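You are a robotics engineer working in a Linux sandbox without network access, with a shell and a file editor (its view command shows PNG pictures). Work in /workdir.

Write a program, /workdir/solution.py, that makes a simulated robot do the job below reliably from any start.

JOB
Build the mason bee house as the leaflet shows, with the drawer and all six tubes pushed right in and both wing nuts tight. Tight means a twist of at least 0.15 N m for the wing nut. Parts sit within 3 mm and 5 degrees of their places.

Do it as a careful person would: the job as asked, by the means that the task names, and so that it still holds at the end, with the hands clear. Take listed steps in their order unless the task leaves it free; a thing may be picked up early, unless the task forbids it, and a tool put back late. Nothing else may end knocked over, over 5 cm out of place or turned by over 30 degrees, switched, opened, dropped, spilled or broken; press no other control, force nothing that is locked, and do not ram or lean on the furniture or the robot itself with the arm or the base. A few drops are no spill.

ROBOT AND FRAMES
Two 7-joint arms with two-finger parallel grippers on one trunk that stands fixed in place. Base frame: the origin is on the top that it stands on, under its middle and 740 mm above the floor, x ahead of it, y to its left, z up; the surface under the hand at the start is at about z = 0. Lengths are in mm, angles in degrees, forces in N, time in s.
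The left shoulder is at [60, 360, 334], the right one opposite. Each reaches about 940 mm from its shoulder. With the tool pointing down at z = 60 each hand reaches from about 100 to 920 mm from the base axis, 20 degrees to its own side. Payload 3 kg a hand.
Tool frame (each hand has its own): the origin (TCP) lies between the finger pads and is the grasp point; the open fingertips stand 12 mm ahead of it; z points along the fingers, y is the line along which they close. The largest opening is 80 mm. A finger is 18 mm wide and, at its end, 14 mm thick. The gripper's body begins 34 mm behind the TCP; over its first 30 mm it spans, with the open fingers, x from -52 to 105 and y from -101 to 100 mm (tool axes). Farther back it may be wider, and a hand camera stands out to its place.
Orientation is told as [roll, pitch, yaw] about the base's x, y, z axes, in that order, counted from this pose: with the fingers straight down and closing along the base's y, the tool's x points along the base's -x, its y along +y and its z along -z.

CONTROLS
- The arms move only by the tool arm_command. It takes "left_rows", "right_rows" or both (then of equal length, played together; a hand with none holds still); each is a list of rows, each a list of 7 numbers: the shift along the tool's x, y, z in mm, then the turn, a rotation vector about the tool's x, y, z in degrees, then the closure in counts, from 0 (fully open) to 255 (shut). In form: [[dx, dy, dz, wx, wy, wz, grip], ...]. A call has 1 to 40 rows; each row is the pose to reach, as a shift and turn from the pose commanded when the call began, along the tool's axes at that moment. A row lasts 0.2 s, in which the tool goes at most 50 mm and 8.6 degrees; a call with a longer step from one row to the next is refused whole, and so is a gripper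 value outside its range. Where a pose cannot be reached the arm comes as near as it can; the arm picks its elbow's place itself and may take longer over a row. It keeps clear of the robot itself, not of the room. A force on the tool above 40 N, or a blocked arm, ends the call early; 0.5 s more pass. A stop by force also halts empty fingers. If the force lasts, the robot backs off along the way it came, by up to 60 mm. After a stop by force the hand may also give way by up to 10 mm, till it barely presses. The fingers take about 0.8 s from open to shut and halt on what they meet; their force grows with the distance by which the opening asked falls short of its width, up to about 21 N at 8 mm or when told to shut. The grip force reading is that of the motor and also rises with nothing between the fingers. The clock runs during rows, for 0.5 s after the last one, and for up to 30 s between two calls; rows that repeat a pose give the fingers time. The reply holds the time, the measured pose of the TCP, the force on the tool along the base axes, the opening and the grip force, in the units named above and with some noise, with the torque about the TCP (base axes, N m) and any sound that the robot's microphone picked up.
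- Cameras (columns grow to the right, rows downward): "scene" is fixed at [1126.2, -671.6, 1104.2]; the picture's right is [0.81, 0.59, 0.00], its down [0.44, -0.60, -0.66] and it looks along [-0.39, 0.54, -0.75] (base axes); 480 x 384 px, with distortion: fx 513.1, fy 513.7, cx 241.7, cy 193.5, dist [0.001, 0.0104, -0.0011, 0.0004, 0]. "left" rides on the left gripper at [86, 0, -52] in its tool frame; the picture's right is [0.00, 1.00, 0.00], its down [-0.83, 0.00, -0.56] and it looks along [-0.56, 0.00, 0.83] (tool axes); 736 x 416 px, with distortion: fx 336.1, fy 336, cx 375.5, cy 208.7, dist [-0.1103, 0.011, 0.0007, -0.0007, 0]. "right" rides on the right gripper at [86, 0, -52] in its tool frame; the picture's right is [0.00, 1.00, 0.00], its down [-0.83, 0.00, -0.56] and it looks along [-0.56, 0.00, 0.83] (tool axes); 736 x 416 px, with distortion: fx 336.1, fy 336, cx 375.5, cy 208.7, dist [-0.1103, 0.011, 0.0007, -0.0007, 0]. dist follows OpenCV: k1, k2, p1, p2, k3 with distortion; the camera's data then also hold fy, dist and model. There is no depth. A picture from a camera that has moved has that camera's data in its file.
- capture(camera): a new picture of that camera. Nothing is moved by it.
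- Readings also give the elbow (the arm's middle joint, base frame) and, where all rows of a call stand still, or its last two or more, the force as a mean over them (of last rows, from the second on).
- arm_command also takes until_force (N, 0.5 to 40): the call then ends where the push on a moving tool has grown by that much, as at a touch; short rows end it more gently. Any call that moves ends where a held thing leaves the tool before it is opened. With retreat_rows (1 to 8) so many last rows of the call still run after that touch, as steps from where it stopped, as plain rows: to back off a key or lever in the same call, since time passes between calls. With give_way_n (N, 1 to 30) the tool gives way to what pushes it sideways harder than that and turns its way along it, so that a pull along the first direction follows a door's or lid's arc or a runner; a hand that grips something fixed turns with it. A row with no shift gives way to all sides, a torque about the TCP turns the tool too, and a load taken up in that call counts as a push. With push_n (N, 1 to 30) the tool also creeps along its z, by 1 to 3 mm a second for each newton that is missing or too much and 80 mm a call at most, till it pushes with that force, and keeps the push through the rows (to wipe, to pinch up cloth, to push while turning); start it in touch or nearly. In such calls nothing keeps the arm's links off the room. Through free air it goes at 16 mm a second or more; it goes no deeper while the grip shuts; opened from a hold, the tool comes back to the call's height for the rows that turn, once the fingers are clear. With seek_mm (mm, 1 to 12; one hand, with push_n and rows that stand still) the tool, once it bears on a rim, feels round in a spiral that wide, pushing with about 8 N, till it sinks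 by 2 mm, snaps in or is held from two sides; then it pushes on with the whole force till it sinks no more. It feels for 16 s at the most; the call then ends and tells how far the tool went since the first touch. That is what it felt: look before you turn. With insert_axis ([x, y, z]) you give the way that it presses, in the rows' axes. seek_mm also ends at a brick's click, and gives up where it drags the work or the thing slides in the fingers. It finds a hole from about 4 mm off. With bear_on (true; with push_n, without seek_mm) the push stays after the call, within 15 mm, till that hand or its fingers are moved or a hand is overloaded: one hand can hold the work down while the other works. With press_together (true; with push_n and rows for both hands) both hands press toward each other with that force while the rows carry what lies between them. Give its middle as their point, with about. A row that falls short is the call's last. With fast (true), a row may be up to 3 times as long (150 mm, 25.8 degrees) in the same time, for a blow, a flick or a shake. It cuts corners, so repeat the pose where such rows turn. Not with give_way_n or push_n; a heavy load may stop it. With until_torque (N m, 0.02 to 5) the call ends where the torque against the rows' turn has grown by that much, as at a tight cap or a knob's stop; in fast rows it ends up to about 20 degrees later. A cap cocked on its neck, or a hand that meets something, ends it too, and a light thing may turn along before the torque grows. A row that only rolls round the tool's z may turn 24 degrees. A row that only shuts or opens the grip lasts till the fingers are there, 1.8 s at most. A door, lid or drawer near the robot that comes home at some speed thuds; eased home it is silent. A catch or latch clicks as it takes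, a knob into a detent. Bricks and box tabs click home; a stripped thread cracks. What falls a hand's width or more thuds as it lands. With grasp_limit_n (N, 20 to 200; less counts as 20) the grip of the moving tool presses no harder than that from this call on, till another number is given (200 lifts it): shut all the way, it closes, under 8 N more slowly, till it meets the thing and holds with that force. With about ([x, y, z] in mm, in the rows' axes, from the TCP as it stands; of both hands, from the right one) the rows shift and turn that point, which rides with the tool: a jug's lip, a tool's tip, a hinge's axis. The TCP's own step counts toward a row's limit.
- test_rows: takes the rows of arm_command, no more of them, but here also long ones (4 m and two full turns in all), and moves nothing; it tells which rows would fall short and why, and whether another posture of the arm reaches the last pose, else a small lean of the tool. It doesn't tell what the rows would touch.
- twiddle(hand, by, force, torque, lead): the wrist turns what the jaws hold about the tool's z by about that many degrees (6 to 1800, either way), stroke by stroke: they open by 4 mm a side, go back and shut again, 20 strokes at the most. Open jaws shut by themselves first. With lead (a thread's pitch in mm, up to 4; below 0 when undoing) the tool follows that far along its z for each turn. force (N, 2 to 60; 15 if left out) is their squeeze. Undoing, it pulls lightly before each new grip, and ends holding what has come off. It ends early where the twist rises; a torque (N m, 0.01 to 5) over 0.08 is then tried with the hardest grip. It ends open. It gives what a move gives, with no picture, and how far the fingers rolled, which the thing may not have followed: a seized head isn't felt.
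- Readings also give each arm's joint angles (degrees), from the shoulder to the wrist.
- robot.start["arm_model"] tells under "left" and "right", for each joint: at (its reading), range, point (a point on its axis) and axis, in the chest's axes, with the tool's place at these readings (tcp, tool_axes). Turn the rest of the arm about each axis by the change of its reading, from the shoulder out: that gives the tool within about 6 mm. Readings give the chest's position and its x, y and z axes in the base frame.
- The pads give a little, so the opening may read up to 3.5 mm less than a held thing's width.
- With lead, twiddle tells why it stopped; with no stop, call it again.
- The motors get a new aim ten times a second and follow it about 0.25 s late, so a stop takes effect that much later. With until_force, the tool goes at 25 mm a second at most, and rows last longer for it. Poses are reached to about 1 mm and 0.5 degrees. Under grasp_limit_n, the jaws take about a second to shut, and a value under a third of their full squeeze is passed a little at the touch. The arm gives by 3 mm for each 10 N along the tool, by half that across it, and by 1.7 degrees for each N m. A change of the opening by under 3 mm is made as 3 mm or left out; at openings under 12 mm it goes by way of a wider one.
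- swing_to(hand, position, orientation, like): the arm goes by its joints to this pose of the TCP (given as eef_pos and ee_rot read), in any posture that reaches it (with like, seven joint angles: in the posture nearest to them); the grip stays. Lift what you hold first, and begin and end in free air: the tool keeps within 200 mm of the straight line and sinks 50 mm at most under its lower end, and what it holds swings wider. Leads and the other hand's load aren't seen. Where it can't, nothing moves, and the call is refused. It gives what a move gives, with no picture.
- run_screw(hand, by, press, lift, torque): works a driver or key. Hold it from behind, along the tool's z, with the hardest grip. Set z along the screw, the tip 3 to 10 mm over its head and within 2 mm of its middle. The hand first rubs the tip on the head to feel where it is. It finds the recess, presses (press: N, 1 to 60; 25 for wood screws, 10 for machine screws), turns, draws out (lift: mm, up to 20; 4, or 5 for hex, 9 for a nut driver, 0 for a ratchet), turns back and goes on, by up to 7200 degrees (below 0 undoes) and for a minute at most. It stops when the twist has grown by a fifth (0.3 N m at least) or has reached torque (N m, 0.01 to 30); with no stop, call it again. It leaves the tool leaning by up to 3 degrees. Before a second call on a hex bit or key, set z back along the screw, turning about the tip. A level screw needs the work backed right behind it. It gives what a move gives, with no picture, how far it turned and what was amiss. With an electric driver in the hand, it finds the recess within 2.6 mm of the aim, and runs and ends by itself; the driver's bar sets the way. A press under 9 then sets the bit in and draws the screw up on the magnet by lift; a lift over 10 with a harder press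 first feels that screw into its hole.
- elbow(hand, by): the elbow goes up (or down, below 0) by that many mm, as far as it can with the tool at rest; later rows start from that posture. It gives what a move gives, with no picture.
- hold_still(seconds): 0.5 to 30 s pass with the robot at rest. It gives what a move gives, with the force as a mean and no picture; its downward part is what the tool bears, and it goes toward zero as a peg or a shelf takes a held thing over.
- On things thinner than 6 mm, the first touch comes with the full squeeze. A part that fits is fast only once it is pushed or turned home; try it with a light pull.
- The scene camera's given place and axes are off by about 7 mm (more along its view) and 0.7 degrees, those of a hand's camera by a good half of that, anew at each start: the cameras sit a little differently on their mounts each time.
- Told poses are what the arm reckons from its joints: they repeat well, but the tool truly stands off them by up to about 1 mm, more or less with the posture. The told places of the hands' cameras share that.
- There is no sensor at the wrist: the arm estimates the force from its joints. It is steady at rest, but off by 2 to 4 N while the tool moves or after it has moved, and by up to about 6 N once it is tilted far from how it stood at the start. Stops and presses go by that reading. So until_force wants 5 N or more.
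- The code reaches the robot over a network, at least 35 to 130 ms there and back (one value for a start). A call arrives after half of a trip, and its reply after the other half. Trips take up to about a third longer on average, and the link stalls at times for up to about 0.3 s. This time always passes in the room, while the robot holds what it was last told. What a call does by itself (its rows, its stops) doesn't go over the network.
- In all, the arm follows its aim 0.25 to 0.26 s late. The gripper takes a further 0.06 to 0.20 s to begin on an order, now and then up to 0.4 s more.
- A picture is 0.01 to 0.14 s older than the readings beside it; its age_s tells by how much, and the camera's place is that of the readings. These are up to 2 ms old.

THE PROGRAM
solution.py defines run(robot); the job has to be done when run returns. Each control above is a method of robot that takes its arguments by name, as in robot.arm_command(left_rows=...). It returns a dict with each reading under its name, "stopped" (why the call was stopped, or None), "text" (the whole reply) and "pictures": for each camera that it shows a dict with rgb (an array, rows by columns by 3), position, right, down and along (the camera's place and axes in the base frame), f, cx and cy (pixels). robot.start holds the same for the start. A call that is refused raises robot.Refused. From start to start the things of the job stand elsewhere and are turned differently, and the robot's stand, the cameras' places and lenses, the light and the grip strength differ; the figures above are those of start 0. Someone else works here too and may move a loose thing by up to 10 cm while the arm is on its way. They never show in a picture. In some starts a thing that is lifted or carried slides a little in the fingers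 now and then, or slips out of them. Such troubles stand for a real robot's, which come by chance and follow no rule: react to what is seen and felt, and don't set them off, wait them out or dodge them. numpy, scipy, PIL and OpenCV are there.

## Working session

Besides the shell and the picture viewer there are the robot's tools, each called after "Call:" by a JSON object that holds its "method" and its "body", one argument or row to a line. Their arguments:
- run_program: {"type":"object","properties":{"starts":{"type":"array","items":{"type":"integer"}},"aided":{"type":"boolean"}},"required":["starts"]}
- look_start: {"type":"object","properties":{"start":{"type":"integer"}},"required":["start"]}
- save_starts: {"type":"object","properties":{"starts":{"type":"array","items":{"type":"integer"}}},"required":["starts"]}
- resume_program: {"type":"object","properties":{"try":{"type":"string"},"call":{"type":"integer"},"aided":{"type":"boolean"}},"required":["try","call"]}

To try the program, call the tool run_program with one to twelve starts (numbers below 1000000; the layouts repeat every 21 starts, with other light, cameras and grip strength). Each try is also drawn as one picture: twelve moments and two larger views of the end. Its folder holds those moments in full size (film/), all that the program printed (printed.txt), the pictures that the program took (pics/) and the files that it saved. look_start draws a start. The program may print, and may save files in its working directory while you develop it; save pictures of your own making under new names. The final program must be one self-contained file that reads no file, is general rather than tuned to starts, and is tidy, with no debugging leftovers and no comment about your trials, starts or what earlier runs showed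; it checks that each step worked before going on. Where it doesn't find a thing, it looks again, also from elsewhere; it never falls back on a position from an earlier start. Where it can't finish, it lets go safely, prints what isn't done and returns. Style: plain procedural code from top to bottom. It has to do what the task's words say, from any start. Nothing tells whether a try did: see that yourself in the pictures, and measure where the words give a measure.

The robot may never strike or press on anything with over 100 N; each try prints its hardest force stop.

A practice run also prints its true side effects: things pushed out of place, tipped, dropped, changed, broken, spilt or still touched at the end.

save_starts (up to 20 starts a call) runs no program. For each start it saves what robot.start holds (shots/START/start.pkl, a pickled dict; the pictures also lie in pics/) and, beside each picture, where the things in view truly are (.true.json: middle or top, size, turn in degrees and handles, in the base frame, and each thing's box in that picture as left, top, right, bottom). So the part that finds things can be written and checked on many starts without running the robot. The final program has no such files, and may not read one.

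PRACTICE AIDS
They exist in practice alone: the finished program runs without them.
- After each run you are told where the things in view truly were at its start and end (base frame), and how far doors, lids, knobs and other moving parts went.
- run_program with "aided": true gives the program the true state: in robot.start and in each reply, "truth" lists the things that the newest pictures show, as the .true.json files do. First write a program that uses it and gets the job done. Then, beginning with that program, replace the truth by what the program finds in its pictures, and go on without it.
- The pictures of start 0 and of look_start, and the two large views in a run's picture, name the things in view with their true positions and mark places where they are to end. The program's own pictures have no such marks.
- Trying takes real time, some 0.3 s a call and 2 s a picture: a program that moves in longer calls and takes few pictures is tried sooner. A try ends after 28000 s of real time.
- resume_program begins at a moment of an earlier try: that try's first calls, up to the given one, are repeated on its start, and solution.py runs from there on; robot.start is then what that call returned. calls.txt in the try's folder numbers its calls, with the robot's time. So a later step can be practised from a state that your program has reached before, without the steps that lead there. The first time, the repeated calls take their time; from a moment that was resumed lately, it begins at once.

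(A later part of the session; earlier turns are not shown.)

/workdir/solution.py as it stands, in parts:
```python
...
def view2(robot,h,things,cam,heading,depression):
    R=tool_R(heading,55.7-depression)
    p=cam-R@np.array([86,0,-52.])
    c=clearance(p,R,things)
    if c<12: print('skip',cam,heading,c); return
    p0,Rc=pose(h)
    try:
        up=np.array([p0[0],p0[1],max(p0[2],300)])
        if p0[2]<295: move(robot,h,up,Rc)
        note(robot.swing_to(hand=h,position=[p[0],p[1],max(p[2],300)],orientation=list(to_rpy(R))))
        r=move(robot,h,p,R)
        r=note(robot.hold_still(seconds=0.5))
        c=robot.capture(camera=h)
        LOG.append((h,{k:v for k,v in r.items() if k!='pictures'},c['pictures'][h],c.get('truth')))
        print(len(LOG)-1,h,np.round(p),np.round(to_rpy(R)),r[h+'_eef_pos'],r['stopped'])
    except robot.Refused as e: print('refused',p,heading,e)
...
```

View /tmp/a.png

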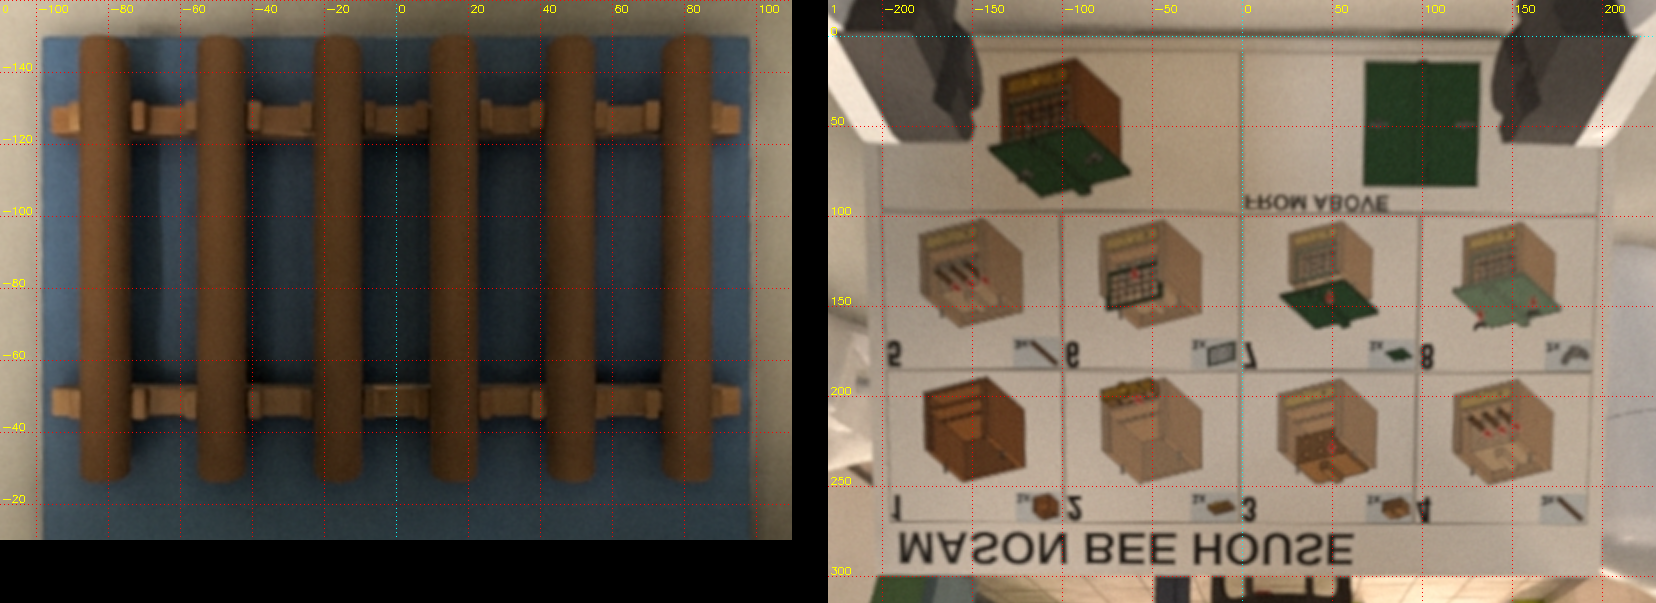

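```bash
mkdir -p /workdir/src; cd /workdir; cat > src/a_base.py <<'E'
"""Builds the mason bee house: drawer, nest block, six tubes, bird guard, roof and two wing nuts.

Things are found in the hand cameras' pictures by fitting edge models of them. Lengths are in mm,
angles in degrees, and poses are 4 x 4 matrices in the base frame unless said otherwise.
"""
import cv2
import numpy as np
from scipy.spatial.transform import Rotation

HANDS = ("left", "right")
TUBES = tuple(f"tube {i}" for i in range(1, 7))
NUTS = ("nut 1", "nut 2")
BOARDS = ("tube board", "roof board")

ROBOT = {}      # the robot, its arm models and its newest readings
GRIP = {}       # hand -> closure last asked for
MOUNT = {}      # hand -> correction of its camera's told pose
PLACE = {}      # thing -> its pose, as last seen
HELD = {}       # hand -> (thing, its pose in the tool frame)
FITTED = {}     # part that is built in -> its pose in the shell's frame


# ---------------------------------------------------------------- poses

def shift(x, y, z):
    pose = np.eye(4)
    pose[:3, 3] = x, y, z
    return pose


def turn(x, y, z):
    """The turn by a rotation vector."""
    pose = np.eye(4)
    pose[:3, :3] = cv2.Rodrigues(np.radians(np.array([x, y, z], float)))[0]
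    return pose


def flat(x, y, z, yaw):
    return shift(x, y, z) @ turn(0, 0, yaw)


def inverse(pose):
    back = np.eye(4)
    back[:3, :3] = pose[:3, :3].T
    back[:3, 3] = -pose[:3, 3] @ pose[:3, :3]
    return back


def apply(pose, points):
    return np.asarray(points, float) @ pose[:3, :3].T + pose[:3, 3]


def turn_of(pose):
    return np.degrees(cv2.Rodrigues(np.ascontiguousarray(pose[:3, :3]))[0].ravel())


def yaw_of(pose):
    return np.degrees(np.arctan2(pose[1, 0], pose[0, 0]))


def lean_of(pose):
    return np.degrees(np.arccos(np.clip(pose[2, 2], -1, 1)))


def wrap(angle):
    return (angle + 180) % 360 - 180


def apart(a, b):
    """Distance and angle between two poses."""
    step = inverse(a) @ b
    return np.linalg.norm(step[:3, 3]), np.linalg.norm(turn_of(step))


def between(a, b, share):
    step = inverse(a) @ b
    return a @ shift(*step[:3, 3] * share) @ turn(*turn_of(step) * share)


def raised(pose, by):
    return shift(0, 0, by) @ pose


DOWN = turn(0, 180, 0)


def aimed(heading, lean):
    """The tool's turn with its camera on the heading's side and the fingers leaning that way from straight down."""
    return turn(0, 0, heading + 180) @ turn(0, lean, 0) @ DOWN


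# ---------------------------------------------------------------- the things' shapes
# Each stands on z = 0 with its front toward -y. A box is (x0, x1, y0, y1, z0, z1), a ring is
# (middle, axis, radius), and a rod is (middle, axis, radius, half length).

def mirrored(boxes):
    return boxes + [(-b[1], -b[0], *b[2:]) for b in boxes]


def in_boxes(points, boxes):
    return ((points[:, None] > boxes[:, :, 0]) & (points[:, None] < boxes[:, :, 1])).all(2).any(1)


def box_edges(boxes, step):
    """Points on the edges of a body made of boxes, and the edges' directions."""
    points, ways = [np.zeros((0, 3))], [np.zeros((0, 3))]
    for box in boxes:
        for axis in range(3):
            u, v = (axis + 1) % 3, (axis + 2) % 3
            length = box[axis, 1] - box[axis, 0] - 2
            count = int(length // step)
            for corner in np.ndindex(2, 2):
                edge = np.zeros((count, 3))
                edge[:, axis] = box[axis, 0] + 1 + (np.arange(count) + 0.5) * length / max(count, 1)
                edge[:, u], edge[:, v] = box[u, corner[0]], box[v, corner[1]]
                solid = sum(in_boxes(edge + a * np.eye(3)[u] + b * np.eye(3)[v], boxes).astype(int)
                            for a in (-0.2, 0.2) for b in (-0.2, 0.2))
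                points.append(edge[solid % 2 == 1])
                ways.append(np.tile(np.eye(3)[axis], (len(points[-1]), 1)))
    return np.vstack(points), np.vstack(ways)


def ring_edges(middle, axis, radius, count=16):
    angle = np.arange(count) * 2 * np.pi / count
    u, v = np.eye(3)[(axis + 1) % 3], np.eye(3)[(axis + 2) % 3]
    out = np.outer(np.cos(angle), u) + np.outer(np.sin(angle), v)
    return np.array(middle) + radius * out, np.cross(np.eye(3)[axis], out)


def line_edges(corners, step):
    corners = np.array(corners, float)
    points, ways = [], []
    for a, b in zip(corners, corners[1:]):
        length = np.linalg.norm(b - a)
        count = max(1, int(length // step))
        points.append(a + np.outer((np.arange(count) + 0.5) / count, b - a))
        ways.append(np.tile((b - a) / length, (count, 1)))
    return np.vstack(points), np.vstack(ways)


def skin(boxes, step):
    """Points all over the faces of boxes."""
    points = []
    for box in np.array(boxes, float).reshape(-1, 3, 2):
        grid = np.meshgrid(*[np.linspace(a, b, int(np.ceil((b - a) / step)) + 1) for a, b in box])
        grid = np.stack(grid, -1).reshape(-1, 3)
        points.append(grid[((grid == box[:, 0]) | (grid == box[:, 1])).any(1)])
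    return np.vstack(points)


def shape(boxes=(), rings=(), rods=(), lines=(), bulk=(), step=4):
    """Boxes, rings, rods and lines give a thing's edges; boxes and bulk are what takes up room."""
    boxes = np.array(boxes, float).reshape(-1, 3, 2)
    solid = np.vstack([boxes, np.array(bulk, float).reshape(-1, 3, 2)])
    edges = [box_edges(boxes, step)] + [ring_edges(*r) for r in rings] + [line_edges(c, step) for c in lines]
    low, high = solid[:, :, 0].min(0), solid[:, :, 1].max(0)
    return {"boxes": boxes, "solid": solid, "rods": rods, "low": low, "high": high, "middle": (low + high) / 2,
            "points": np.vstack([e[0] for e in edges]), "ways": np.vstack([e[1] for e in edges]),
            "skin": skin(solid, 15)}


HOLES = [(x, -50, z) for z in (18, 48) for x in (-34, 0, 34)]
WING = [(6.5, 0, 2.4), (12, 0, 3.8), (16, 0, 11), (16.7, 0, 13.4), (15.4, 0, 16), (12.8, 0, 17), (10.3, 0, 15.6),
        (6.2, 0, 9.5)]
SHAPES = {
    "shell": shape(
        boxes=[(-75, 75, 70.5, 82.5, 0, 135), (-61.2, 61.2, -82.5, 70.5, 0, 10), (-61.2, 61.2, -82.5, 70.5, 39, 47),
               (-61.2, 61.2, -38, -32.2, 47, 52)]
        + mirrored([(67.2, 75, -82.5, 70.5, 0, 135), (61.2, 67.2, -82.5, 70.5, 0, 47),
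                    (61.2, 67.2, -82.5, -75.5, 47, 135), (61.2, 67.2, -68, 70.5, 47, 135)]),
        bulk=mirrored([(65, 71, -3, 3, 135, 156)])),
    "drawer": shape(
        boxes=[(-59.7, 59.7, -30, -23, 0, 25.6), (-59.7, 59.7, 43.2, 48.4, 0, 23.8), (-54.6, 54.6, -23, 43.2, 0, 4),
               (-7, 7, -48.5, -30, 6.5, 19.5)] + mirrored([(54.6, 59.7, -23, 43.2, 0, 23.8)]), step=3),
    "block": shape(boxes=[(-59.8, 59.8, -50, 50, 0, 66), (-8.9, 8.9, -34.3, 34.3, 66, 83.2)],
                   rings=[(hole, 1, 6.85) for hole in HOLES], step=3),
    "tube": shape(rods=[((0, 0, 0), 1, 6.5, 60)], bulk=[(-6.5, 6.5, -60, 60, -6.5, 6.5)]),
    "guard": shape(boxes=[(-66, 66, -3, 3, 0, 9), (-66, 66, -3, 3, 78, 87)] + mirrored([(57, 66, -3, 3, 9, 78)]), step=3),
    "roof": shape(boxes=[(-90, 90, -95, 95, 0, 10), (-10, 10, -95, 95, 10, 25.5)],
                  rings=[((x, 0, 10), 2, 3.7) for x in (-68, 68)]),
    "nut": shape(rods=[((0, 0, 4.6), 2, 6.5, 4.6)], lines=[WING, [(-x, y, z) for x, y, z in WING]],
                 bulk=[(-6.5, 6.5, -6.5, 6.5, 0, 9.2), (-16.7, 16.7, -2, 2, 3, 17)], step=1.2),
    "tube board": shape(boxes=[(-105, 105, -155, 155, 0, 7.5)],
                        bulk=[(-96, 96, y - 4, y + 4, 8, 22) for y in (-128, -48)], step=6),
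    "roof board": shape(boxes=[(-120, 120, -160, 160, 0, 7.5)], step=6),
    "leaflet": shape(lines=[[(-200, 0, z), (200, 0, z)] for z in (0, 99, 190)]
                     + [[(68, 0, 14), (132, 0, 14), (132, 0, 85), (68, 0, 85), (68, 0, 14)]],
                     bulk=[(-212, 212, 0, 60, 0, 302)], step=6),
}


def kind_of(name):
    return name.rstrip("0123456789 ")


def shape_of(name):
    return SHAPES[kind_of(name)]


def middle_of(name):
    return apply(PLACE[name], shape_of(name)["middle"])


def finger_boxes(gap):
    """The two fingers in the tool frame, as steps from the tips to the gripper's body."""
    steps = [(9, 0, 13.5, -6, 12), (10, 0, 19, -13, -6), (10, 5, 24, -20, -13), (11, 6, 28, -34, -20)]
    boxes = [(-w, w, gap / 2 + a, gap / 2 + b, z0, z1) for w, a, b, z0, z1 in steps]
    return np.array(boxes + [(b[0], b[1], -b[3], -b[2], b[4], b[5]) for b in boxes], float).reshape(-1, 3, 2)


HAND_SKIN = np.vstack([
    skin([(-19, 19, -102, 102, -108, -34), (-55, -19, -18, 18, -84, -44), (-25, 25, -98, 98, -152, -112)], 11),
    apply(shift(92, 0, -65) @ turn(0, -34, 0), skin([(-14, 14, -15, 15, -13, 13)], 10)),
    line_edges([(25, 0, -88), (80, 0, -68)], 8)[0]])
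E
cat > src/b_arm.py <<'E'


# ---------------------------------------------------------------- reach and clearance

def tool_of(hand):
    now = ROBOT["now"]
    pose = shift(*now[hand + "_eef_pos"])
    pose[:3, :3] = Rotation.from_euler("xyz", now[hand + "_ee_rot"], degrees=True).as_matrix()
    return pose @ DOWN


def joints_of(hand):
    return np.array(ROBOT["now"][hand + "_joint angles"])


def gap_of(hand):
    return ROBOT["now"][hand + "_finger_gap"]


def read_arm(start, hand):
    model = start["arm_model"][hand]
    chest = shift(*start["chest position"])
    chest[:3, :3] = np.array(start["chest axes"]).T
    tool = shift(*model["tcp"])
    tool[:3, :3] = Rotation.from_matrix(np.array(model["tool_axes"]).T).as_matrix()
    axes = np.array(model["axis"]) @ chest[:3, :3].T
    return {"at": np.array(model["at"]), "range": np.array(model["range"]), "tool": chest @ tool,
            "points": apply(chest, model["point"]), "axes": axes / np.linalg.norm(axes, axis=1)[:, None]}


def forward(hand, joints):
    """The tool's pose, and a point and the axis of each joint."""
    arm = ROBOT[hand]
    spin, move = np.eye(3), np.zeros(3)
    points, axes = np.zeros((7, 3)), np.zeros((7, 3))
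    for i, angle in enumerate(np.radians(joints - arm["at"])):
        points[i], axes[i] = spin @ arm["points"][i] + move, spin @ arm["axes"][i]
        spin = spin @ cv2.Rodrigues(arm["axes"][i] * angle)[0]
        move = points[i] - spin @ arm["points"][i]
    pose = shift(*move)
    pose[:3, :3] = spin
    return pose @ arm["tool"], points, axes


def first_guess(hand, pose):
    """The start's posture, with the shoulder and the last joint turned toward the pose."""
    arm = ROBOT[hand]
    joints = arm["at"].copy()
    have, want = arm["tool"][:3, 3] - arm["points"][0], apply(pose, (0, 0, -200)) - arm["points"][0]
    joints[0] += arm["axes"][0][2] * wrap(np.degrees(np.arctan2(want[1], want[0]) - np.arctan2(have[1], have[0])))
    tool, _, axes = forward(hand, joints)
    step = inverse(tool) @ pose
    twist = np.degrees(np.arctan2(step[1, 0] - step[0, 1], step[0, 0] + step[1, 1]))
    joints[6] += twist * np.sign(axes[6] @ tool[:3, 2])
    return joints


def solve(hand, pose, seed=None, spare=7):
    """Joint angles that reach the pose and keep off their limits, or None. With a seed, those next to it."""
    limits = ROBOT[hand]["range"] + [spare, -spare]
    limits[3, 0] = 40
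    joints = first_guess(hand, pose) if seed is None else seed.copy()
    for round_ in range(40):
        if seed is None:
            joints[6] = limits[6].mean() + wrap(joints[6] - limits[6].mean())
        tool, points, axes = forward(hand, joints)
        error = np.r_[(pose[:3, 3] - tool[:3, 3]) / 300, np.radians(turn_of(pose @ inverse(tool)))]
        size = np.linalg.norm(error)
        if size < 0.001 and (seed is not None or round_ > 5):
            return joints if ((joints >= limits[:, 0]) & (joints <= limits[:, 1])).all() else None
        if round_ > 16 and size > 0.04:
            break
        slope = np.vstack([np.cross(axes, tool[:3, 3] - points).T / 300, axes.T])
        undo = slope.T @ np.linalg.inv(slope @ slope.T + 0.001 * np.eye(6))
        step = undo @ error * min(1, 0.5 / max(size, 1e-9))
        if seed is None and round_ < 8:
            wish = np.radians(np.clip(joints, limits[:, 0] + 20, limits[:, 1] - 20) - joints)
            wish[2] -= np.radians(joints[2])
            step += 0.7 * (wish - undo @ (slope @ wish))
        joints = joints + np.degrees(step) * min(1, 0.6 / max(np.abs(step).max(), 1e-9))
    return None


def arm_balls(hand, joints):
    """Balls that cover the wrist and the forearm, and their radii."""
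    tool, points, _ = forward(hand, joints)
    head = apply(tool, [(0, 0, -140), (0, 0, -190), (0, 0, -235)])
    link = [(head[2] + points[4]) / 2] + [points[4] + (points[3] - points[4]) * s for s in np.linspace(0, 1, 7)]
    return np.vstack([head, link]), np.array([50, 52, 55, 62] + [78] * 7, float)


def body_balls(hand, joints):
    """Balls that cover a whole arm with its hand, and their radii."""
    tool, points, _ = forward(hand, joints)
    balls, radii = arm_balls(hand, joints)
    palm = apply(tool, [(0, -70, -70), (0, 0, -70), (0, 70, -70), (90, 0, -65), (0, 0, -10)])
    upper = [points[0] + (points[2] - points[0]) * s for s in (0, 0.5, 1)]
    post = [points[0] - (0, 0, down) for down in (100, 200, 300)]
    return np.vstack([balls, palm, upper, post]), np.r_[radii, 55, 58, 55, 28, 45, 105, 85, 85, 80, 75, 85]


def distances(points, skip=()):
    """How far each point is from the nearest thing that stands about, up to 120 mm."""
    nearest = np.full(len(points), 120.0)
    for name, pose in PLACE.items():
        if name in skip:
            continue
        model = shape_of(name)
        local = apply(inverse(pose), points)
        close = (np.maximum(model["low"] - local, local - model["high"]).max(1) < nearest).nonzero()[0]
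        if len(close):
            out = np.maximum(model["solid"][:, :, 0] - local[close, None], local[close, None] - model["solid"][:, :, 1])
            nearest[close] = np.minimum(nearest[close], np.linalg.norm(np.maximum(out, 0), axis=2).min(1))
    return nearest


def hand_room(pose, gap, touch=()):
    """The room round the gripper. The fingers may come near the table and the things named in touch."""
    body, fingers = apply(pose, HAND_SKIN), apply(pose, skin(finger_boxes(gap), 10))
    return min(distances(body).min(), body[:, 2].min(), distances(fingers, (*touch, *BOARDS)).min() + 3,
               fingers[:, 2].min() + 10)


def arm_room(hand, joints):
    """The room between this arm and the things, the table and the other arm."""
    balls, radii = arm_balls(hand, joints)
    mine, my_radii = body_balls(hand, joints)
    others, their_radii = body_balls(other(hand), joints_of(other(hand)))
    spans = np.linalg.norm(mine[:, None] - others, axis=2) - my_radii[:, None] - their_radii
    return min((np.minimum(distances(balls), balls[:, 2]) - radii).min(), spans.min())


def load_room(name, pose, touch=()):
    return distances(apply(pose, shape_of(name)["skin"]), (name, *touch)).min()


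def other(hand):
    return HANDS[1 - HANDS.index(hand)]


def posture(hand, poses, gap, touch=(), room=6):
    """The joint angles at the first of some poses, if the arm can pass through them all with room to spare."""
    if any(hand_room(pose, gap, touch) < room for pose in poses):
        return None
    first = joints = None
    for pose in poses:
        joints = solve(hand, pose, joints)
        if joints is None or arm_room(hand, joints) < 5:
            return None
        first = joints if first is None else first
    return first


# ---------------------------------------------------------------- moving

def order(control, **arguments):
    """Calls a control, keeps its readings, and tells whether it ran to its end."""
    ROBOT["now"] = getattr(ROBOT["robot"], control)(**arguments)
    return not ROBOT["now"]["stopped"]


def play(hand, poses, **options):
    base = tool_of(hand)
    count = 40 if max(apart(base, pose)[1] for pose in poses) < 150 else 18
    for first in range(0, len(poses), count):
        steps = [inverse(base) @ pose for pose in poses[first:first + count]]
        rows = [[*map(float, np.r_[step[:3, 3], turn_of(step)]), GRIP[hand]] for step in steps]
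        if not order("arm_command", **{hand + "_rows": rows}, **options):
            return False
        base = base @ steps[-1]
    return True


def eased(count):
    """Shares of a way that begin and end at half speed."""
    steps = np.minimum(np.minimum(np.arange(count) + 1, count - np.arange(count)), 2)
    return np.cumsum(steps) / steps.sum()


def glide(hand, goal, step=30, **options):
    """Goes straight to a pose, by so many mm a row at most."""
    start = tool_of(hand)
    length, angle = apart(start, goal)
    rows = max(length / step, angle / 7)
    return play(hand, [between(start, goal, s) for s in eased(int(np.ceil(rows)) + (rows > 0.5))], **options)


def settle(hand, goal, step=10):
    """Goes to a pose in free air and takes out what is left of the arm's lag."""
    for _ in range(3):
        length, angle = apart(tool_of(hand), goal)
        if length < 0.2 and angle < 0.15:
            break
        if not glide(hand, goal, step):
            return False
        order("hold_still", seconds=0.5)
    return True


def open_to(hand, gap):
    GRIP[hand] = int(round(255 * (1 - gap / 80)))
    order("arm_command", **{hand + "_rows": [[0, 0, 0, 0, 0, 0, GRIP[hand]]]})


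def way_room(hand, stops):
    """The least room along a way given by its joint angles, for the hand, the arm and what is carried."""
    room = 120.0
    for joints in stops:
        tool = forward(hand, joints)[0]
        room = min(room, hand_room(tool, gap_of(hand)), arm_room(hand, joints) + 15)
        if hand in HELD:
            name, grasp = HELD[hand]
            points = apply(tool @ grasp, shape_of(name)["skin"])
            room = min(room, distances(points).min(), points[:, 2].min())
    return room


def follow(hand, start, goal, joints):
    """The joint angles along a straight way, or None if the arm can't follow it."""
    length, angle = apart(start, goal)
    stops = []
    for share in np.linspace(0, 1, int(max(length / 25, angle / 10)) + 2):
        joints = solve(hand, between(start, goal, share), joints, spare=3)
        if joints is None:
            return None
        stops.append(joints)
    return stops


def swing(hand, pose, joints):
    angles = Rotation.from_matrix((pose @ inverse(DOWN))[:3, :3]).as_euler("xyz", degrees=True)
    try:
        return order("swing_to", hand=hand, position=pose[:3, 3].tolist(), orientation=angles.tolist(),
                     like=joints.tolist())
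    except ROBOT["robot"].Refused:
        start = joints_of(hand)
        count = int(np.abs(joints - start).sum() / 6) + 3
        return play(hand, [forward(hand, start + (joints - start) * s)[0] for s in eased(count)]) and glide(hand, pose)


def travel(hand, goal, joints=None):
    """Takes the hand to a pose by a clear way: straight if it can, else up, across and down."""
    joints = solve(hand, goal) if joints is None else joints
    if joints is None:
        return False
    start, now = tool_of(hand), joints_of(hand)
    need = min(20, way_room(hand, [now]) - 1, way_room(hand, [joints]) - 1)
    stops = follow(hand, start, goal, now)
    if stops and np.abs(stops[-1] - joints).max() < 12 and way_room(hand, stops) >= need:
        return glide(hand, goal)
    for height in (0, 130, 180, 230, 280, 340, 400):
        first, last = raised(start, max(0, height - start[2, 3])), raised(goal, max(0, height - goal[2, 3]))
        up, down = follow(hand, start, first, now), follow(hand, goal, last, joints)
        if not up or not down or way_room(hand, up + down) < need:
            continue
        count = int(np.abs(down[-1] - up[-1]).max() / 5) + 3
        if way_room(hand, np.linspace(up[-1], down[-1], count)) < 25:
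            continue
        return ((first[2, 3] <= start[2, 3] or glide(hand, first)) and swing(hand, last, down[-1])
                and (last[2, 3] <= goal[2, 3] or glide(hand, goal)))
    return False


def park(hand):
    side = 1 if hand == "left" else -1
    goal = shift(440, 400 * side, 400) @ DOWN
    return apart(tool_of(hand), goal)[0] < 10 or travel(hand, goal)
E
cat > src/c_eye.py <<'E'


# ---------------------------------------------------------------- pictures and edge fitting

CAMERA = shift(86, 0, -52)
CAMERA[:3, :3] = np.array([[0, 1, 0], [-0.8265, 0, -0.5629], [-0.5629, 0, 0.8265]]).T


def look(hand):
    """A picture of the hand's camera, with all that is needed to measure in it."""
    order("hold_still", seconds=0.5)
    picture = ROBOT["robot"].capture(camera=hand)["pictures"][hand]
    return make_view(hand, picture, tool_of(hand), gap_of(hand))


def make_view(hand, picture, tool, gap):
    told = shift(*picture["position"])
    told[:3, :3] = Rotation.from_matrix(np.array([picture[k] for k in ("right", "down", "along")]).T).as_matrix()
    light = cv2.GaussianBlur(np.sqrt(picture["rgb"].astype(np.float32) + 10), (0, 0), 0.8)
    return {"hand": hand, "told": told, "tool": tool, "gap": gap, "light": light, "dist": np.array(picture["dist"]),
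            "focus": np.array([picture["f"], picture["fy"]]), "centre": np.array([picture["cx"], picture["cy"]])}


def camera_of(view):
    return view["told"] @ MOUNT[view["hand"]]


def project(view, points):
    """The pixels at which points show. Those behind the camera or far aside fall outside the picture."""
    local = apply(inverse(camera_of(view)), points)
    x, y = np.moveaxis(local[..., :2] / np.maximum(local[..., 2:], 1e-3), -1, 0)
    k1, k2, p1, p2, k3 = view["dist"]
    r = np.minimum(x * x + y * y, 3)
    scale = 1 + r * (k1 + r * (k2 + r * k3))
    bent = [x * scale + 2 * p1 * x * y + p2 * (r + 2 * x * x), y * scale + p1 * (r + 2 * y * y) + 2 * p2 * x * y]
    return np.clip(np.stack(bent, -1) * view["focus"] + view["centre"], -1e4, 1e4)


def sample(image, pixels):
    pixels = pixels.astype(np.float32)
    return cv2.remap(image, pixels[..., 0], pixels[..., 1], cv2.INTER_LINEAR, borderMode=cv2.BORDER_REPLICATE)


def in_picture(view, pixels, margin=4):
    return ((pixels > margin) & (pixels < np.array(view["light"].shape[1::-1]) - 1 - margin)).all(-1)


def hidden(points, eye, boxes, grow):
    """Which points the boxes hide from the eye."""
    way = eye - points
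    way[np.abs(way) < 1e-9] = 1e-9
    a = (boxes[:, :, 0] - grow - points[:, None]) / way[:, None]
    b = (boxes[:, :, 1] + grow - points[:, None]) / way[:, None]
    enter, leave = np.minimum(a, b).max(2), np.maximum(a, b).min(2)
    return ((enter < leave) & (leave > 0) & (enter < 1)).any(1)


def own_edges(model, eye):
    """The edge points and directions that a shape shows to an eye, in the shape's frame."""
    points, ways = [model["points"]], [model["ways"]]
    for middle, axis, radius, half in model["rods"]:
        along, sight = np.eye(3)[axis], eye - middle
        out = sight - along * sight[axis]
        near = min(radius / np.linalg.norm(out), 1)
        out /= np.linalg.norm(out)
        for side in (-1, 1):
            rim = middle + radius * (near * out + side * np.sqrt(1 - near ** 2) * np.cross(along, out))
            flank = line_edges([rim - along * (half - 1), rim + along * (half - 1)], min(3, half / 3))
            ring, ring_ways = ring_edges(middle + side * half * along, axis, radius, 28)
            shown = ((ring - middle) @ out > near * radius) | (side * sight[axis] > half)
            points += [flank[0], ring[shown]]
            ways += [flank[1], ring_ways[shown]]
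    points, ways = np.vstack(points), np.vstack(ways)
    shown = ~hidden(points, eye, model["boxes"], -0.15)
    return points[shown], ways[shown]


def shown_edges(view, name, pose):
    """The edge points and directions of a thing at a pose that neither the fingers nor other things hide."""
    eye = camera_of(view)[:3, 3]
    points, ways = own_edges(shape_of(name), apply(inverse(pose), eye))
    points, ways = apply(pose, points), ways @ pose[:3, :3].T
    shown = in_picture(view, project(view, points))
    points, ways = points[shown], ways[shown]
    covers = [(view["tool"], finger_boxes(view["gap"]), 0.8)]
    covers += [(at, shape_of(n)["solid"], -0.4) for n, at in PLACE.items() if n != name and n not in BOARDS]
    covers += [(view["tool"] @ grasp, shape_of(n)["solid"], 0.5) for hand, (n, grasp) in HELD.items()
               if n != name and hand == view["hand"]]
    for at, boxes, grow in covers:
        shown = ~hidden(apply(inverse(at), points), apply(inverse(at), eye), boxes, grow)
        points, ways = points[shown], ways[shown]
    return points, ways


def match_edges(view, name, pose, reach):
    """For each shown edge point: how far off the picture's edge lies, how strong it is, and that offset's slope."""
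    points, ways = shown_edges(view, name, pose)
    pixels = project(view, points)
    along = project(view, points + ways) - pixels
    length = np.linalg.norm(along, axis=1)
    keep = length > 0.25
    if keep.sum() < 4:
        return np.zeros((0, 3)), np.zeros(0), np.zeros(0), np.zeros((0, 3))
    points, pixels, along = points[keep], pixels[keep], along[keep] / length[keep, None]
    across = np.c_[-along[:, 1], along[:, 0]]
    steps = np.arange(-reach - 1.5, reach + 1.6, 0.5)
    cuts = pixels[:, None] + steps[:, None] * across[:, None]
    profile = sum(sample(view["light"], cuts + a * along[:, None]) for a in (-1.5, 0, 1.5))
    contrast = 2 * np.linalg.norm(profile[:, 2:] - profile[:, :-2], axis=2) / profile.mean((1, 2))[:, None]
    steps = steps[1:-1]
    peak = (contrast[:, 1:-1] >= contrast[:, 2:]) & (contrast[:, 1:-1] > contrast[:, :-2])
    merit = peak * np.sqrt(contrast[:, 1:-1]) * np.exp(-0.7 * (steps[1:-1] / reach) ** 2)
    best, row = merit.argmax(1) + 1, np.arange(len(points))
    a, b, c = contrast[row, best - 1], contrast[row, best], contrast[row, best + 1]
    offset = steps[best] + 0.5 * np.clip(0.5 * (a - c) / np.minimum(a - 2 * b + c, -1e-9), -1, 1)
    slope = np.stack([((project(view, points + 0.1 * e) - pixels) * across).sum(1) / 0.1 for e in np.eye(3)], 1)
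    return points, offset, np.where(merit.max(1) > 0, b, 0), slope


def leverage(points, slope, pose):
    """How shifts and turns of a frame, along its own axes, move edge points across the picture."""
    return np.hstack([slope @ pose[:3, :3], np.radians(np.cross(points - pose[:3, 3], slope)) @ pose[:3, :3]])


def adjust(views, poses, freedom, reaches, cameras=()):
    """Moves things, and the named hands' cameras on their mounts, till their edges meet those in the pictures.

    freedom tells how far each of a thing's three shifts and three turns may be expected to be off.
    """
    names, poses = list(poses), dict(poses)
    stiffness = 1 / np.r_[np.tile(freedom, len(names)), np.tile([3, 3, 3, 0.4, 0.4, 0.4], len(cameras))] ** 2
    total = np.zeros(len(stiffness))
    for reach in reaches:
        slopes, offsets, weights = [], [], []
        for view in views:
            for i, name in enumerate(names):
                points, offset, contrast, slope = match_edges(view, name, poses[name], reach)
                rows = np.zeros((len(points), len(total)))
                rows[:, 6 * i:6 * i + 6] = leverage(points, slope, poses[name] @ shift(*shape_of(name)["middle"]))
                if view["hand"] in cameras:
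                    k = 6 * (len(names) + cameras.index(view["hand"]))
                    rows[:, k:k + 6] = -leverage(points, slope, camera_of(view))
                slopes.append(rows)
                offsets.append(offset)
                weights.append(np.clip((contrast - 0.02) / 0.13, 0, 1))
        slopes, offsets, weights = np.vstack(slopes), np.concatenate(offsets), np.concatenate(weights)
        step = np.zeros(len(total))
        for scale in np.geomspace(reach / 2, max(0.5, reach / 6), 5):
            trust = weights / (1 + ((offsets - slopes @ step) / scale) ** 2)
            step = np.linalg.solve(slopes.T @ (slopes * trust[:, None]) + np.diag(stiffness),
                                   slopes.T @ (trust * offsets) - stiffness * total)
        total += step
        moves = [shift(*s[:3]) @ turn(*s[3:]) for s in step.reshape(-1, 6)]
        for name, move in zip(names, moves):
            middle = shift(*shape_of(name)["middle"])
            poses[name] = poses[name] @ middle @ move @ inverse(middle)
        for hand, move in zip(cameras, moves[len(names):]):
            MOUNT[hand] = MOUNT[hand] @ move
    return poses


def agreement(views, name, pose):
    """The share of a thing's shown edge points that lie on an edge of the pictures; 0 if hardly any show."""
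    met = [(np.abs(offset) < 1.1) * np.clip(contrast / 0.08, 0, 1) * (contrast > 0.03)
           for _, offset, contrast, _ in (match_edges(view, name, pose, 3) for view in views)]
    met = np.concatenate(met)
    return met.mean() if len(met) > 25 else 0.0


STANDING = (10, 10, 0.3, 0.1, 0.1, 10)
LOOSE = (10, 10, 5, 5, 5, 10)


def fit(views, name, pose, freedom=STANDING, reaches=(8, 5, 3, 2, 2)):
    pose = adjust(views, {name: pose}, freedom, reaches)[name]
    return pose, agreement(views, name, pose)


def view_pose(spin, target, distance):
    """The tool's pose, turned as given, at which its camera has the target a little above the picture's middle."""
    return shift(*target) @ spin @ CAMERA @ shift(0, 0.12 * distance, -distance) @ inverse(CAMERA) @ shift(
        *-CAMERA[:3, 3])
E
cat > dev/build.sh <<'E'
#!/bin/bash
# usage: build.sh [tail files]
cd /workdir; cat src/[a-z]_*.py "$@" > solution.py; python3 -c "import ast;ast.parse(open('solution.py').read())"
E
chmod +x dev/build.sh
python3 - <<'E'
s=open('/workdir/src/c_eye.py').read()
i=s.index('def view_pose')
s=s[:i]+'''def view_pose(turned, target, distance):
    """The tool's pose, turned like the one given, that has the target a little above the middle of its picture."""
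    pose = turned.copy()
    pose[:3, 3] = target - turned[:3, :3] @ apply(CAMERA, (0, -0.12 * distance, distance))
    return pose
'''
open('/workdir/src/c_eye.py','w').write(s)
E
cat > dev/hooks.py <<'E'

import pickle, time
LOG=[]
_make_view=make_view
def make_view(hand,picture,tool,gap):
    LOG.append(dict(hand=hand,picture=picture,tool=tool,gap=gap,place={k:v.copy() for k,v in PLACE.items()},held=dict(HELD),mount=dict(MOUNT),t=ROBOT['now']['time_s']))
    v=_make_view(hand,picture,tool,gap); v['id']=len(LOG)-1
    return v
def dump():
    for l in LOG:
        if 'rgb' in l['picture']:
            l['picture']=dict(l['picture']); l['png']=cv2.imencode('.png',l['picture'].pop('rgb'))[1]
    pickle.dump(LOG,open('log.pkl','wb'))
def begin0(robot):
    ROBOT.update(robot=robot,now=robot.start)
    for h in HANDS: ROBOT[h]=read_arm(robot.start,h); GRIP[h]=0; MOUNT[h]=np.eye(4)
def show(p): return f"({p[0,3]:.1f},{p[1,3]:.1f},{p[2,3]:.1f}|{' '.join(f'{a:.1f}' for a in Rotation.from_matrix(p[:3,:3]).as_euler('xyz',degrees=True))})"
def brief(h,tag=''):
    r=ROBOT['now']
    print(tag,r[h+'_eef_pos'],r[h+'_ee_rot'],'F',r[h+'_ft_force'],'T',r[h+'_wrist_torque'],'gap',r[h+'_finger_gap'],r[h+'_grip_force'],[l[:150] for l in r['text'].split('\n') if not l.startswith(('left','right','chest','time','stops so'))])
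E
cat > dev/t_survey.py <<'E'
def run(robot):
    begin0(robot)
    for h in HANDS: print(park(h))
    for h,s in zip(HANDS,(1,-1)):
        for x,y,heading in ((470,230,0),(480,200,-90),(480,170,90)):
            pose=aimed(heading*s+180,24); pose[:3,3]=np.array([x,y*s,440])-pose[:3,:3]@CAMERA[:3,3]
            q=solve(h,pose)
            ok=travel(h,pose); v=look(h)
            print(ok,np.round(q),joints_of(h),np.round(apart(tool_of(h),pose),2))
        park(h)
    dump()
E
dev/build.sh dev/hooks.py dev/t_survey.py
```

```text
(no output)
```

Call:
{"method": "run_program", "body": {
  "starts": [18,1,9,12]
}}

```text
start 18: the program ran to its end; ended at 35 s after 22 calls; force stops 0; side effects: none; picture: runs/007_start18/film.png
truly, at the start (base frame, mm): bee house shell middle [417.0, -22.0, 78.0], turned 43.0 degrees; cocoon drawer middle [679.0, 11.0, 21.0], turned 50.0 degrees; nest block middle [137.0, -201.0, 50.0], turned -25.0 degrees; nest tube middle [267.0, -345.0, 22.0], turned 45.0 degrees; nest tube middle [290.0, -322.0, 22.0], turned 45.0 degrees; nest tube middle [313.0, -300.0, 22.0], turned 45.0 degrees; nest tube middle [335.0, -277.0, 22.0], turned 45.0 degrees; nest tube middle [358.0, -254.0, 22.0], turned 45.0 degrees; nest tube middle [380.0, -232.0, 22.0], turned 45.0 degrees; bird guard middle [711.0, 152.0, 52.0], turned 135.0 degrees; bee house roof middle [540.0, 238.0, 22.0], turned 130.0 degrees; wing nut middle [322.0, -153.0, 15.0], turned 173.0 degrees; wing nut middle [230.0, -67.0, 15.0], turned -107.0 degrees; bee roof board middle [605.0, 117.0, 13.0], turned 45.0 degrees; bee house leaflet middle [232.0, 268.0, 133.0], turned 51.0 degrees
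truly, at the end (base frame, mm): bee house shell middle [417.0, -22.0, 78.0], turned 43.0 degrees; cocoon drawer middle [679.0, 11.0, 21.0], turned 50.0 degrees; nest block middle [137.0, -201.0, 50.0], turned -25.0 degrees; nest tube middle [267.0, -345.0, 22.0], turned 45.0 degrees; nest tube middle [290.0, -322.0, 22.0], turned 45.0 degrees; nest tube middle [313.0, -300.0, 22.0], turned 45.0 degrees; nest tube middle [335.0, -277.0, 22.0], turned 45.0 degrees; nest tube middle [358.0, -254.0, 22.0], turned 45.0 degrees; nest tube middle [380.0, -232.0, 22.0], turned 45.0 degrees; bird guard middle [711.0, 152.0, 52.0], turned 135.0 degrees; bee house roof middle [540.0, 238.0, 22.0], turned 130.0 degrees; wing nut middle [322.0, -153.0, 15.0], turned 173.0 degrees; wing nut middle [230.0, -67.0, 15.0], turned -107.0 degrees; bee house leaflet middle [232.0, 268.0, 133.0], turned 51.0 degrees
True
True
True [ 13.   3.   0. 109.   5.  92.  12.] [ 10.5   2.8   2.8 108.7   5.2  91.8  12.5] [0.39 0.14]
True [ 35.  -6.   0. 121. -20.  80. -49.] [ 33.3  -6.    1.8 120.9 -19.6  79.9 -49. ] [0.23 0.1 ]
True [  8. -22.   1. 140.  28.  61.  86.] [  8.4 -21.9   0.8 140.1  27.9  60.7  85.6] [0.54 0.14]
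True [ 13.   3.  -0. 109.   5.  92.  12.] [  3.2   3.1  10.2 108.4   4.9  92.   13. ] [0.41 0.29]
True [ 35.  -6.   0. 121. -20.  80. -49.] [ 33.   -6.    2.  120.9 -19.7  79.9 -49.1] [0.59 0.28]
True [ 10. -22.  -1. 140.  27.  61.  86.] [ 10.7 -21.9  -1.3 140.2  26.7  60.4  86.3] [0.66 0.15]

start 1: the program ran to its end; ended at 38 s after 23 calls; force stops 0; side effects: none; picture: runs/007_start1/film.png
truly, at the start (base frame, mm): bee house shell middle [542.0, 73.0, 78.0], turned -100.0 degrees; cocoon drawer middle [612.0, 286.0, 21.0], turned -62.0 degrees; nest block middle [400.0, -210.0, 50.0], turned 161.0 degrees; nest tube middle [633.0, -255.0, 22.0], turned 90.0 degrees; nest tube middle [633.0, -223.0, 22.0], turned 90.0 degrees; nest tube middle [633.0, -191.0, 22.0], turned 90.0 degrees; nest tube middle [633.0, -159.0, 22.0], turned 90.0 degrees; nest tube middle [633.0, -127.0, 22.0], turned 90.0 degrees; nest tube middle [633.0, -95.0, 22.0], turned 90.0 degrees; bird guard middle [590.0, 402.0, 52.0], turned 179.0 degrees; bee house roof middle [411.0, 357.0, 22.0], turned -3.0 degrees; wing nut middle [508.0, -59.0, 7.0], turned 80.0 degrees; bee roof board middle [538.0, 303.0, 13.0], turned 89.0 degrees; nest tube board middle [545.0, -175.0, 11.0], turned 90.0 degrees
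truly, at the end (base frame, mm): bee house shell middle [542.0, 73.0, 78.0], turned -100.0 degrees; cocoon drawer middle [612.0, 286.0, 21.0], turned -62.0 degrees; nest block middle [400.0, -210.0, 50.0], turned 161.0 degrees; nest tube middle [633.0, -255.0, 22.0], turned 90.0 degrees; nest tube middle [633.0, -223.0, 22.0], turned 90.0 degrees; nest tube middle [633.0, -191.0, 22.0], turned 90.0 degrees; nest tube middle [633.0, -159.0, 22.0], turned 90.0 degrees; nest tube middle [633.0, -127.0, 22.0], turned 90.0 degrees; nest tube middle [633.0, -95.0, 22.0], turned 90.0 degrees; bird guard middle [590.0, 402.0, 52.0], turned 179.0 degrees; bee house roof middle [411.0, 357.0, 22.0], turned -3.0 degrees; wing nut middle [508.0, -59.0, 7.0], turned 80.0 degrees; wing nut middle [362.0, -93.0, 7.0], turned 139.0 degrees; bee roof board middle [538.0, 303.0, 13.0], turned 89.0 degrees
True
True
True [ 13.   3.   0. 109.   5.  92.  12.] [  7.1   3.1   6.3 108.4   5.   92.1  12.7] [0.41 0.24]
True [ 34.  -6.   1. 121. -20.  80. -49.] [ 33.5  -6.    1.7 120.8 -19.7  80.2 -48.9] [0.79 0.1 ]
True [  9. -22.  -0. 140.  27.  61.  86.] [ 15.3 -21.7  -5.6 140.2  25.3  59.7  87.3] [1.42 0.2 ]
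True [ 13.   3.   0. 109.   5.  92.  12.] [  6.4   2.8   6.9 108.7   5.1  91.9  12.7] [0.49 0.1 ]
True [ 35.  -6.   0. 121. -20.  80. -49.] [ 33.   -6.    2.  121.  -19.6  79.9 -49. ] [0.35 0.1 ]
True [  9. -22.   1. 140.  28.  61.  86.] [  8.3 -21.7   0.9 139.9  27.7  61.1  85.7] [0.25 0.21]

start 9: the program ran to its end; ended at 36 s after 23 calls; force stops 0; side effects: none; picture: runs/007_start9/film.png
truly, at the start (base frame, mm): bee house shell middle [479.0, -21.0, 78.0], turned 77.0 degrees; cocoon drawer middle [664.0, 189.0, 21.0], turned -94.0 degrees; nest block middle [417.0, -355.0, 50.0], turned -91.0 degrees; nest tube middle [633.0, -355.0, 22.0], turned 90.0 degrees; nest tube middle [633.0, -323.0, 22.0], turned 90.0 degrees; nest tube middle [633.0, -291.0, 22.0], turned 90.0 degrees; nest tube middle [633.0, -259.0, 22.0], turned 90.0 degrees; nest tube middle [633.0, -227.0, 22.0], turned 90.0 degrees; nest tube middle [633.0, -195.0, 22.0], turned 90.0 degrees; bird guard middle [595.0, 310.0, 52.0], turned 180.0 degrees; bee house roof middle [484.0, 185.0, 22.0], turned 90.0 degrees; wing nut middle [475.0, -144.0, 7.0], turned -19.0 degrees; wing nut middle [418.0, -174.0, 15.0], turned -91.0 degrees; nest tube board middle [545.0, -275.0, 11.0], turned 90.0 degrees; bee roof board middle [545.0, 210.0, 13.0], turned 90.0 degrees
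truly, at the end (base frame, mm): bee house shell middle [479.0, -21.0, 78.0], turned 77.0 degrees; cocoon drawer middle [664.0, 189.0, 21.0], turned -94.0 degrees; nest block middle [417.0, -355.0, 50.0], turned -91.0 degrees; nest tube middle [633.0, -355.0, 22.0], turned 90.0 degrees; nest tube middle [633.0, -323.0, 22.0], turned 90.0 degrees; nest tube middle [633.0, -291.0, 22.0], turned 90.0 degrees; nest tube middle [633.0, -259.0, 22.0], turned 90.0 degrees; nest tube middle [633.0, -227.0, 22.0], turned 90.0 degrees; nest tube middle [633.0, -195.0, 22.0], turned 90.0 degrees; bird guard middle [595.0, 310.0, 52.0], turned 180.0 degrees; bee house roof middle [484.0, 185.0, 22.0], turned 90.0 degrees; wing nut middle [475.0, -144.0, 7.0], turned -19.0 degrees; wing nut middle [418.0, -174.0, 15.0], turned -91.0 degrees; kitchen scale middle [280.0, 700.0, 169.0], turned -90.0 degrees; nest tube board middle [545.0, -275.0, 11.0], turned 90.0 degrees
True
True
True [ 13.   3.   0. 109.   5.  92.  12.] [  8.9   3.1   4.5 108.4   5.2  91.9  12.6] [1.19 0.1 ]
True [ 35.  -6.   0. 121. -20.  80. -49.] [ 31.6  -5.8   3.3 120.6 -19.4  80.  -49.3] [1.07 0.15]
True [  9. -22.   1. 140.  28.  61.  86.] [  9.7 -21.6  -0.4 139.9  27.5  60.6  85.8] [0.86 0.22]
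True [ 13.   3.   0. 109.   5.  92.  12.] [  6.7   2.6   6.7 109.    5.   91.5  12.8] [0.67 0.37]
True [ 34.  -6.   1. 121. -20.  80. -49.] [ 33.2  -5.9   1.8 120.7 -19.4  80.2 -49.2] [0.53 0.32]
True [  9. -22.  -0. 140.  27.  61.  86.] [ 15.7 -21.8  -5.9 140.1  24.9  59.7  87.6] [0.6  0.22]

start 12: the program ran to its end; ended at 37 s after 23 calls; force stops 0; side effects: none; picture: runs/007_start12/film.png
truly, at the start (base frame, mm): bee house shell middle [475.0, 60.0, 78.0], turned 90.0 degrees; cocoon drawer middle [622.0, 214.0, 21.0], turned -86.0 degrees; nest block middle [430.0, -203.0, 50.0], turned 90.0 degrees; nest tube middle [633.0, -255.0, 22.0], turned 90.0 degrees; nest tube middle [633.0, -223.0, 22.0], turned 90.0 degrees; nest tube middle [633.0, -191.0, 22.0], turned 90.0 degrees; nest tube middle [633.0, -159.0, 22.0], turned 90.0 degrees; nest tube middle [633.0, -127.0, 22.0], turned 90.0 degrees; nest tube middle [633.0, -95.0, 22.0], turned 90.0 degrees; bird guard middle [554.0, 407.0, 52.0], turned 179.0 degrees; bee house roof middle [442.0, 284.0, 22.0], turned 89.0 degrees; wing nut middle [527.0, -56.0, 7.0], turned 118.0 degrees; wing nut middle [443.0, -94.0, 15.0], turned -123.0 degrees; nest tube board middle [545.0, -175.0, 11.0], turned 90.0 degrees; bee roof board middle [503.0, 308.0, 13.0], turned 89.0 degrees
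truly, at the end (base frame, mm): bee house shell middle [475.0, 60.0, 78.0], turned 90.0 degrees; cocoon drawer middle [622.0, 214.0, 21.0], turned -86.0 degrees; nest block middle [430.0, -203.0, 50.0], turned 90.0 degrees; nest tube middle [633.0, -255.0, 22.0], turned 90.0 degrees; nest tube middle [633.0, -223.0, 22.0], turned 90.0 degrees; nest tube middle [633.0, -191.0, 22.0], turned 90.0 degrees; nest tube middle [633.0, -159.0, 22.0], turned 90.0 degrees; nest tube middle [633.0, -127.0, 22.0], turned 90.0 degrees; nest tube middle [633.0, -95.0, 22.0], turned 90.0 degrees; bird guard middle [554.0, 407.0, 52.0], turned 179.0 degrees; bee house roof middle [442.0, 284.0, 22.0], turned 89.0 degrees; wing nut middle [527.0, -56.0, 7.0], turned 118.0 degrees; wing nut middle [443.0, -94.0, 15.0], turned -123.0 degrees; bee roof board middle [503.0, 308.0, 13.0], turned 89.0 degrees
True
True
True [ 13.   3.   1. 109.   5.  92.  12.] [  8.5   2.8   4.9 108.7   5.1  91.7  12.8] [0.41 0.35]
True [ 34.  -6.   1. 121. -20.  80. -49.] [ 30.3  -5.9   4.5 120.8 -19.1  79.9 -49.3] [0.62 0.36]
True [  9. -22.   1. 140.  28.  61.  86.] [ 13.8 -21.7  -4.1 139.8  25.3  60.6  87.3] [0.57 0.6 ]
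True [ 13.   3.   0. 109.   5.  92.  12.] [ 10.1   2.8   3.2 108.7   5.3  91.8  12.6] [0.45 0.2 ]
True [ 34.  -6.   1. 121. -20.  80. -49.] [ 33.6  -6.    1.5 120.9 -19.6  79.9 -49.1] [0.21 0.14]
True [  9. -22.   0. 140.  28.  61.  86.] [  8.6 -21.7   0.6 139.8  27.5  61.   85.8] [0.27 0.22]
```

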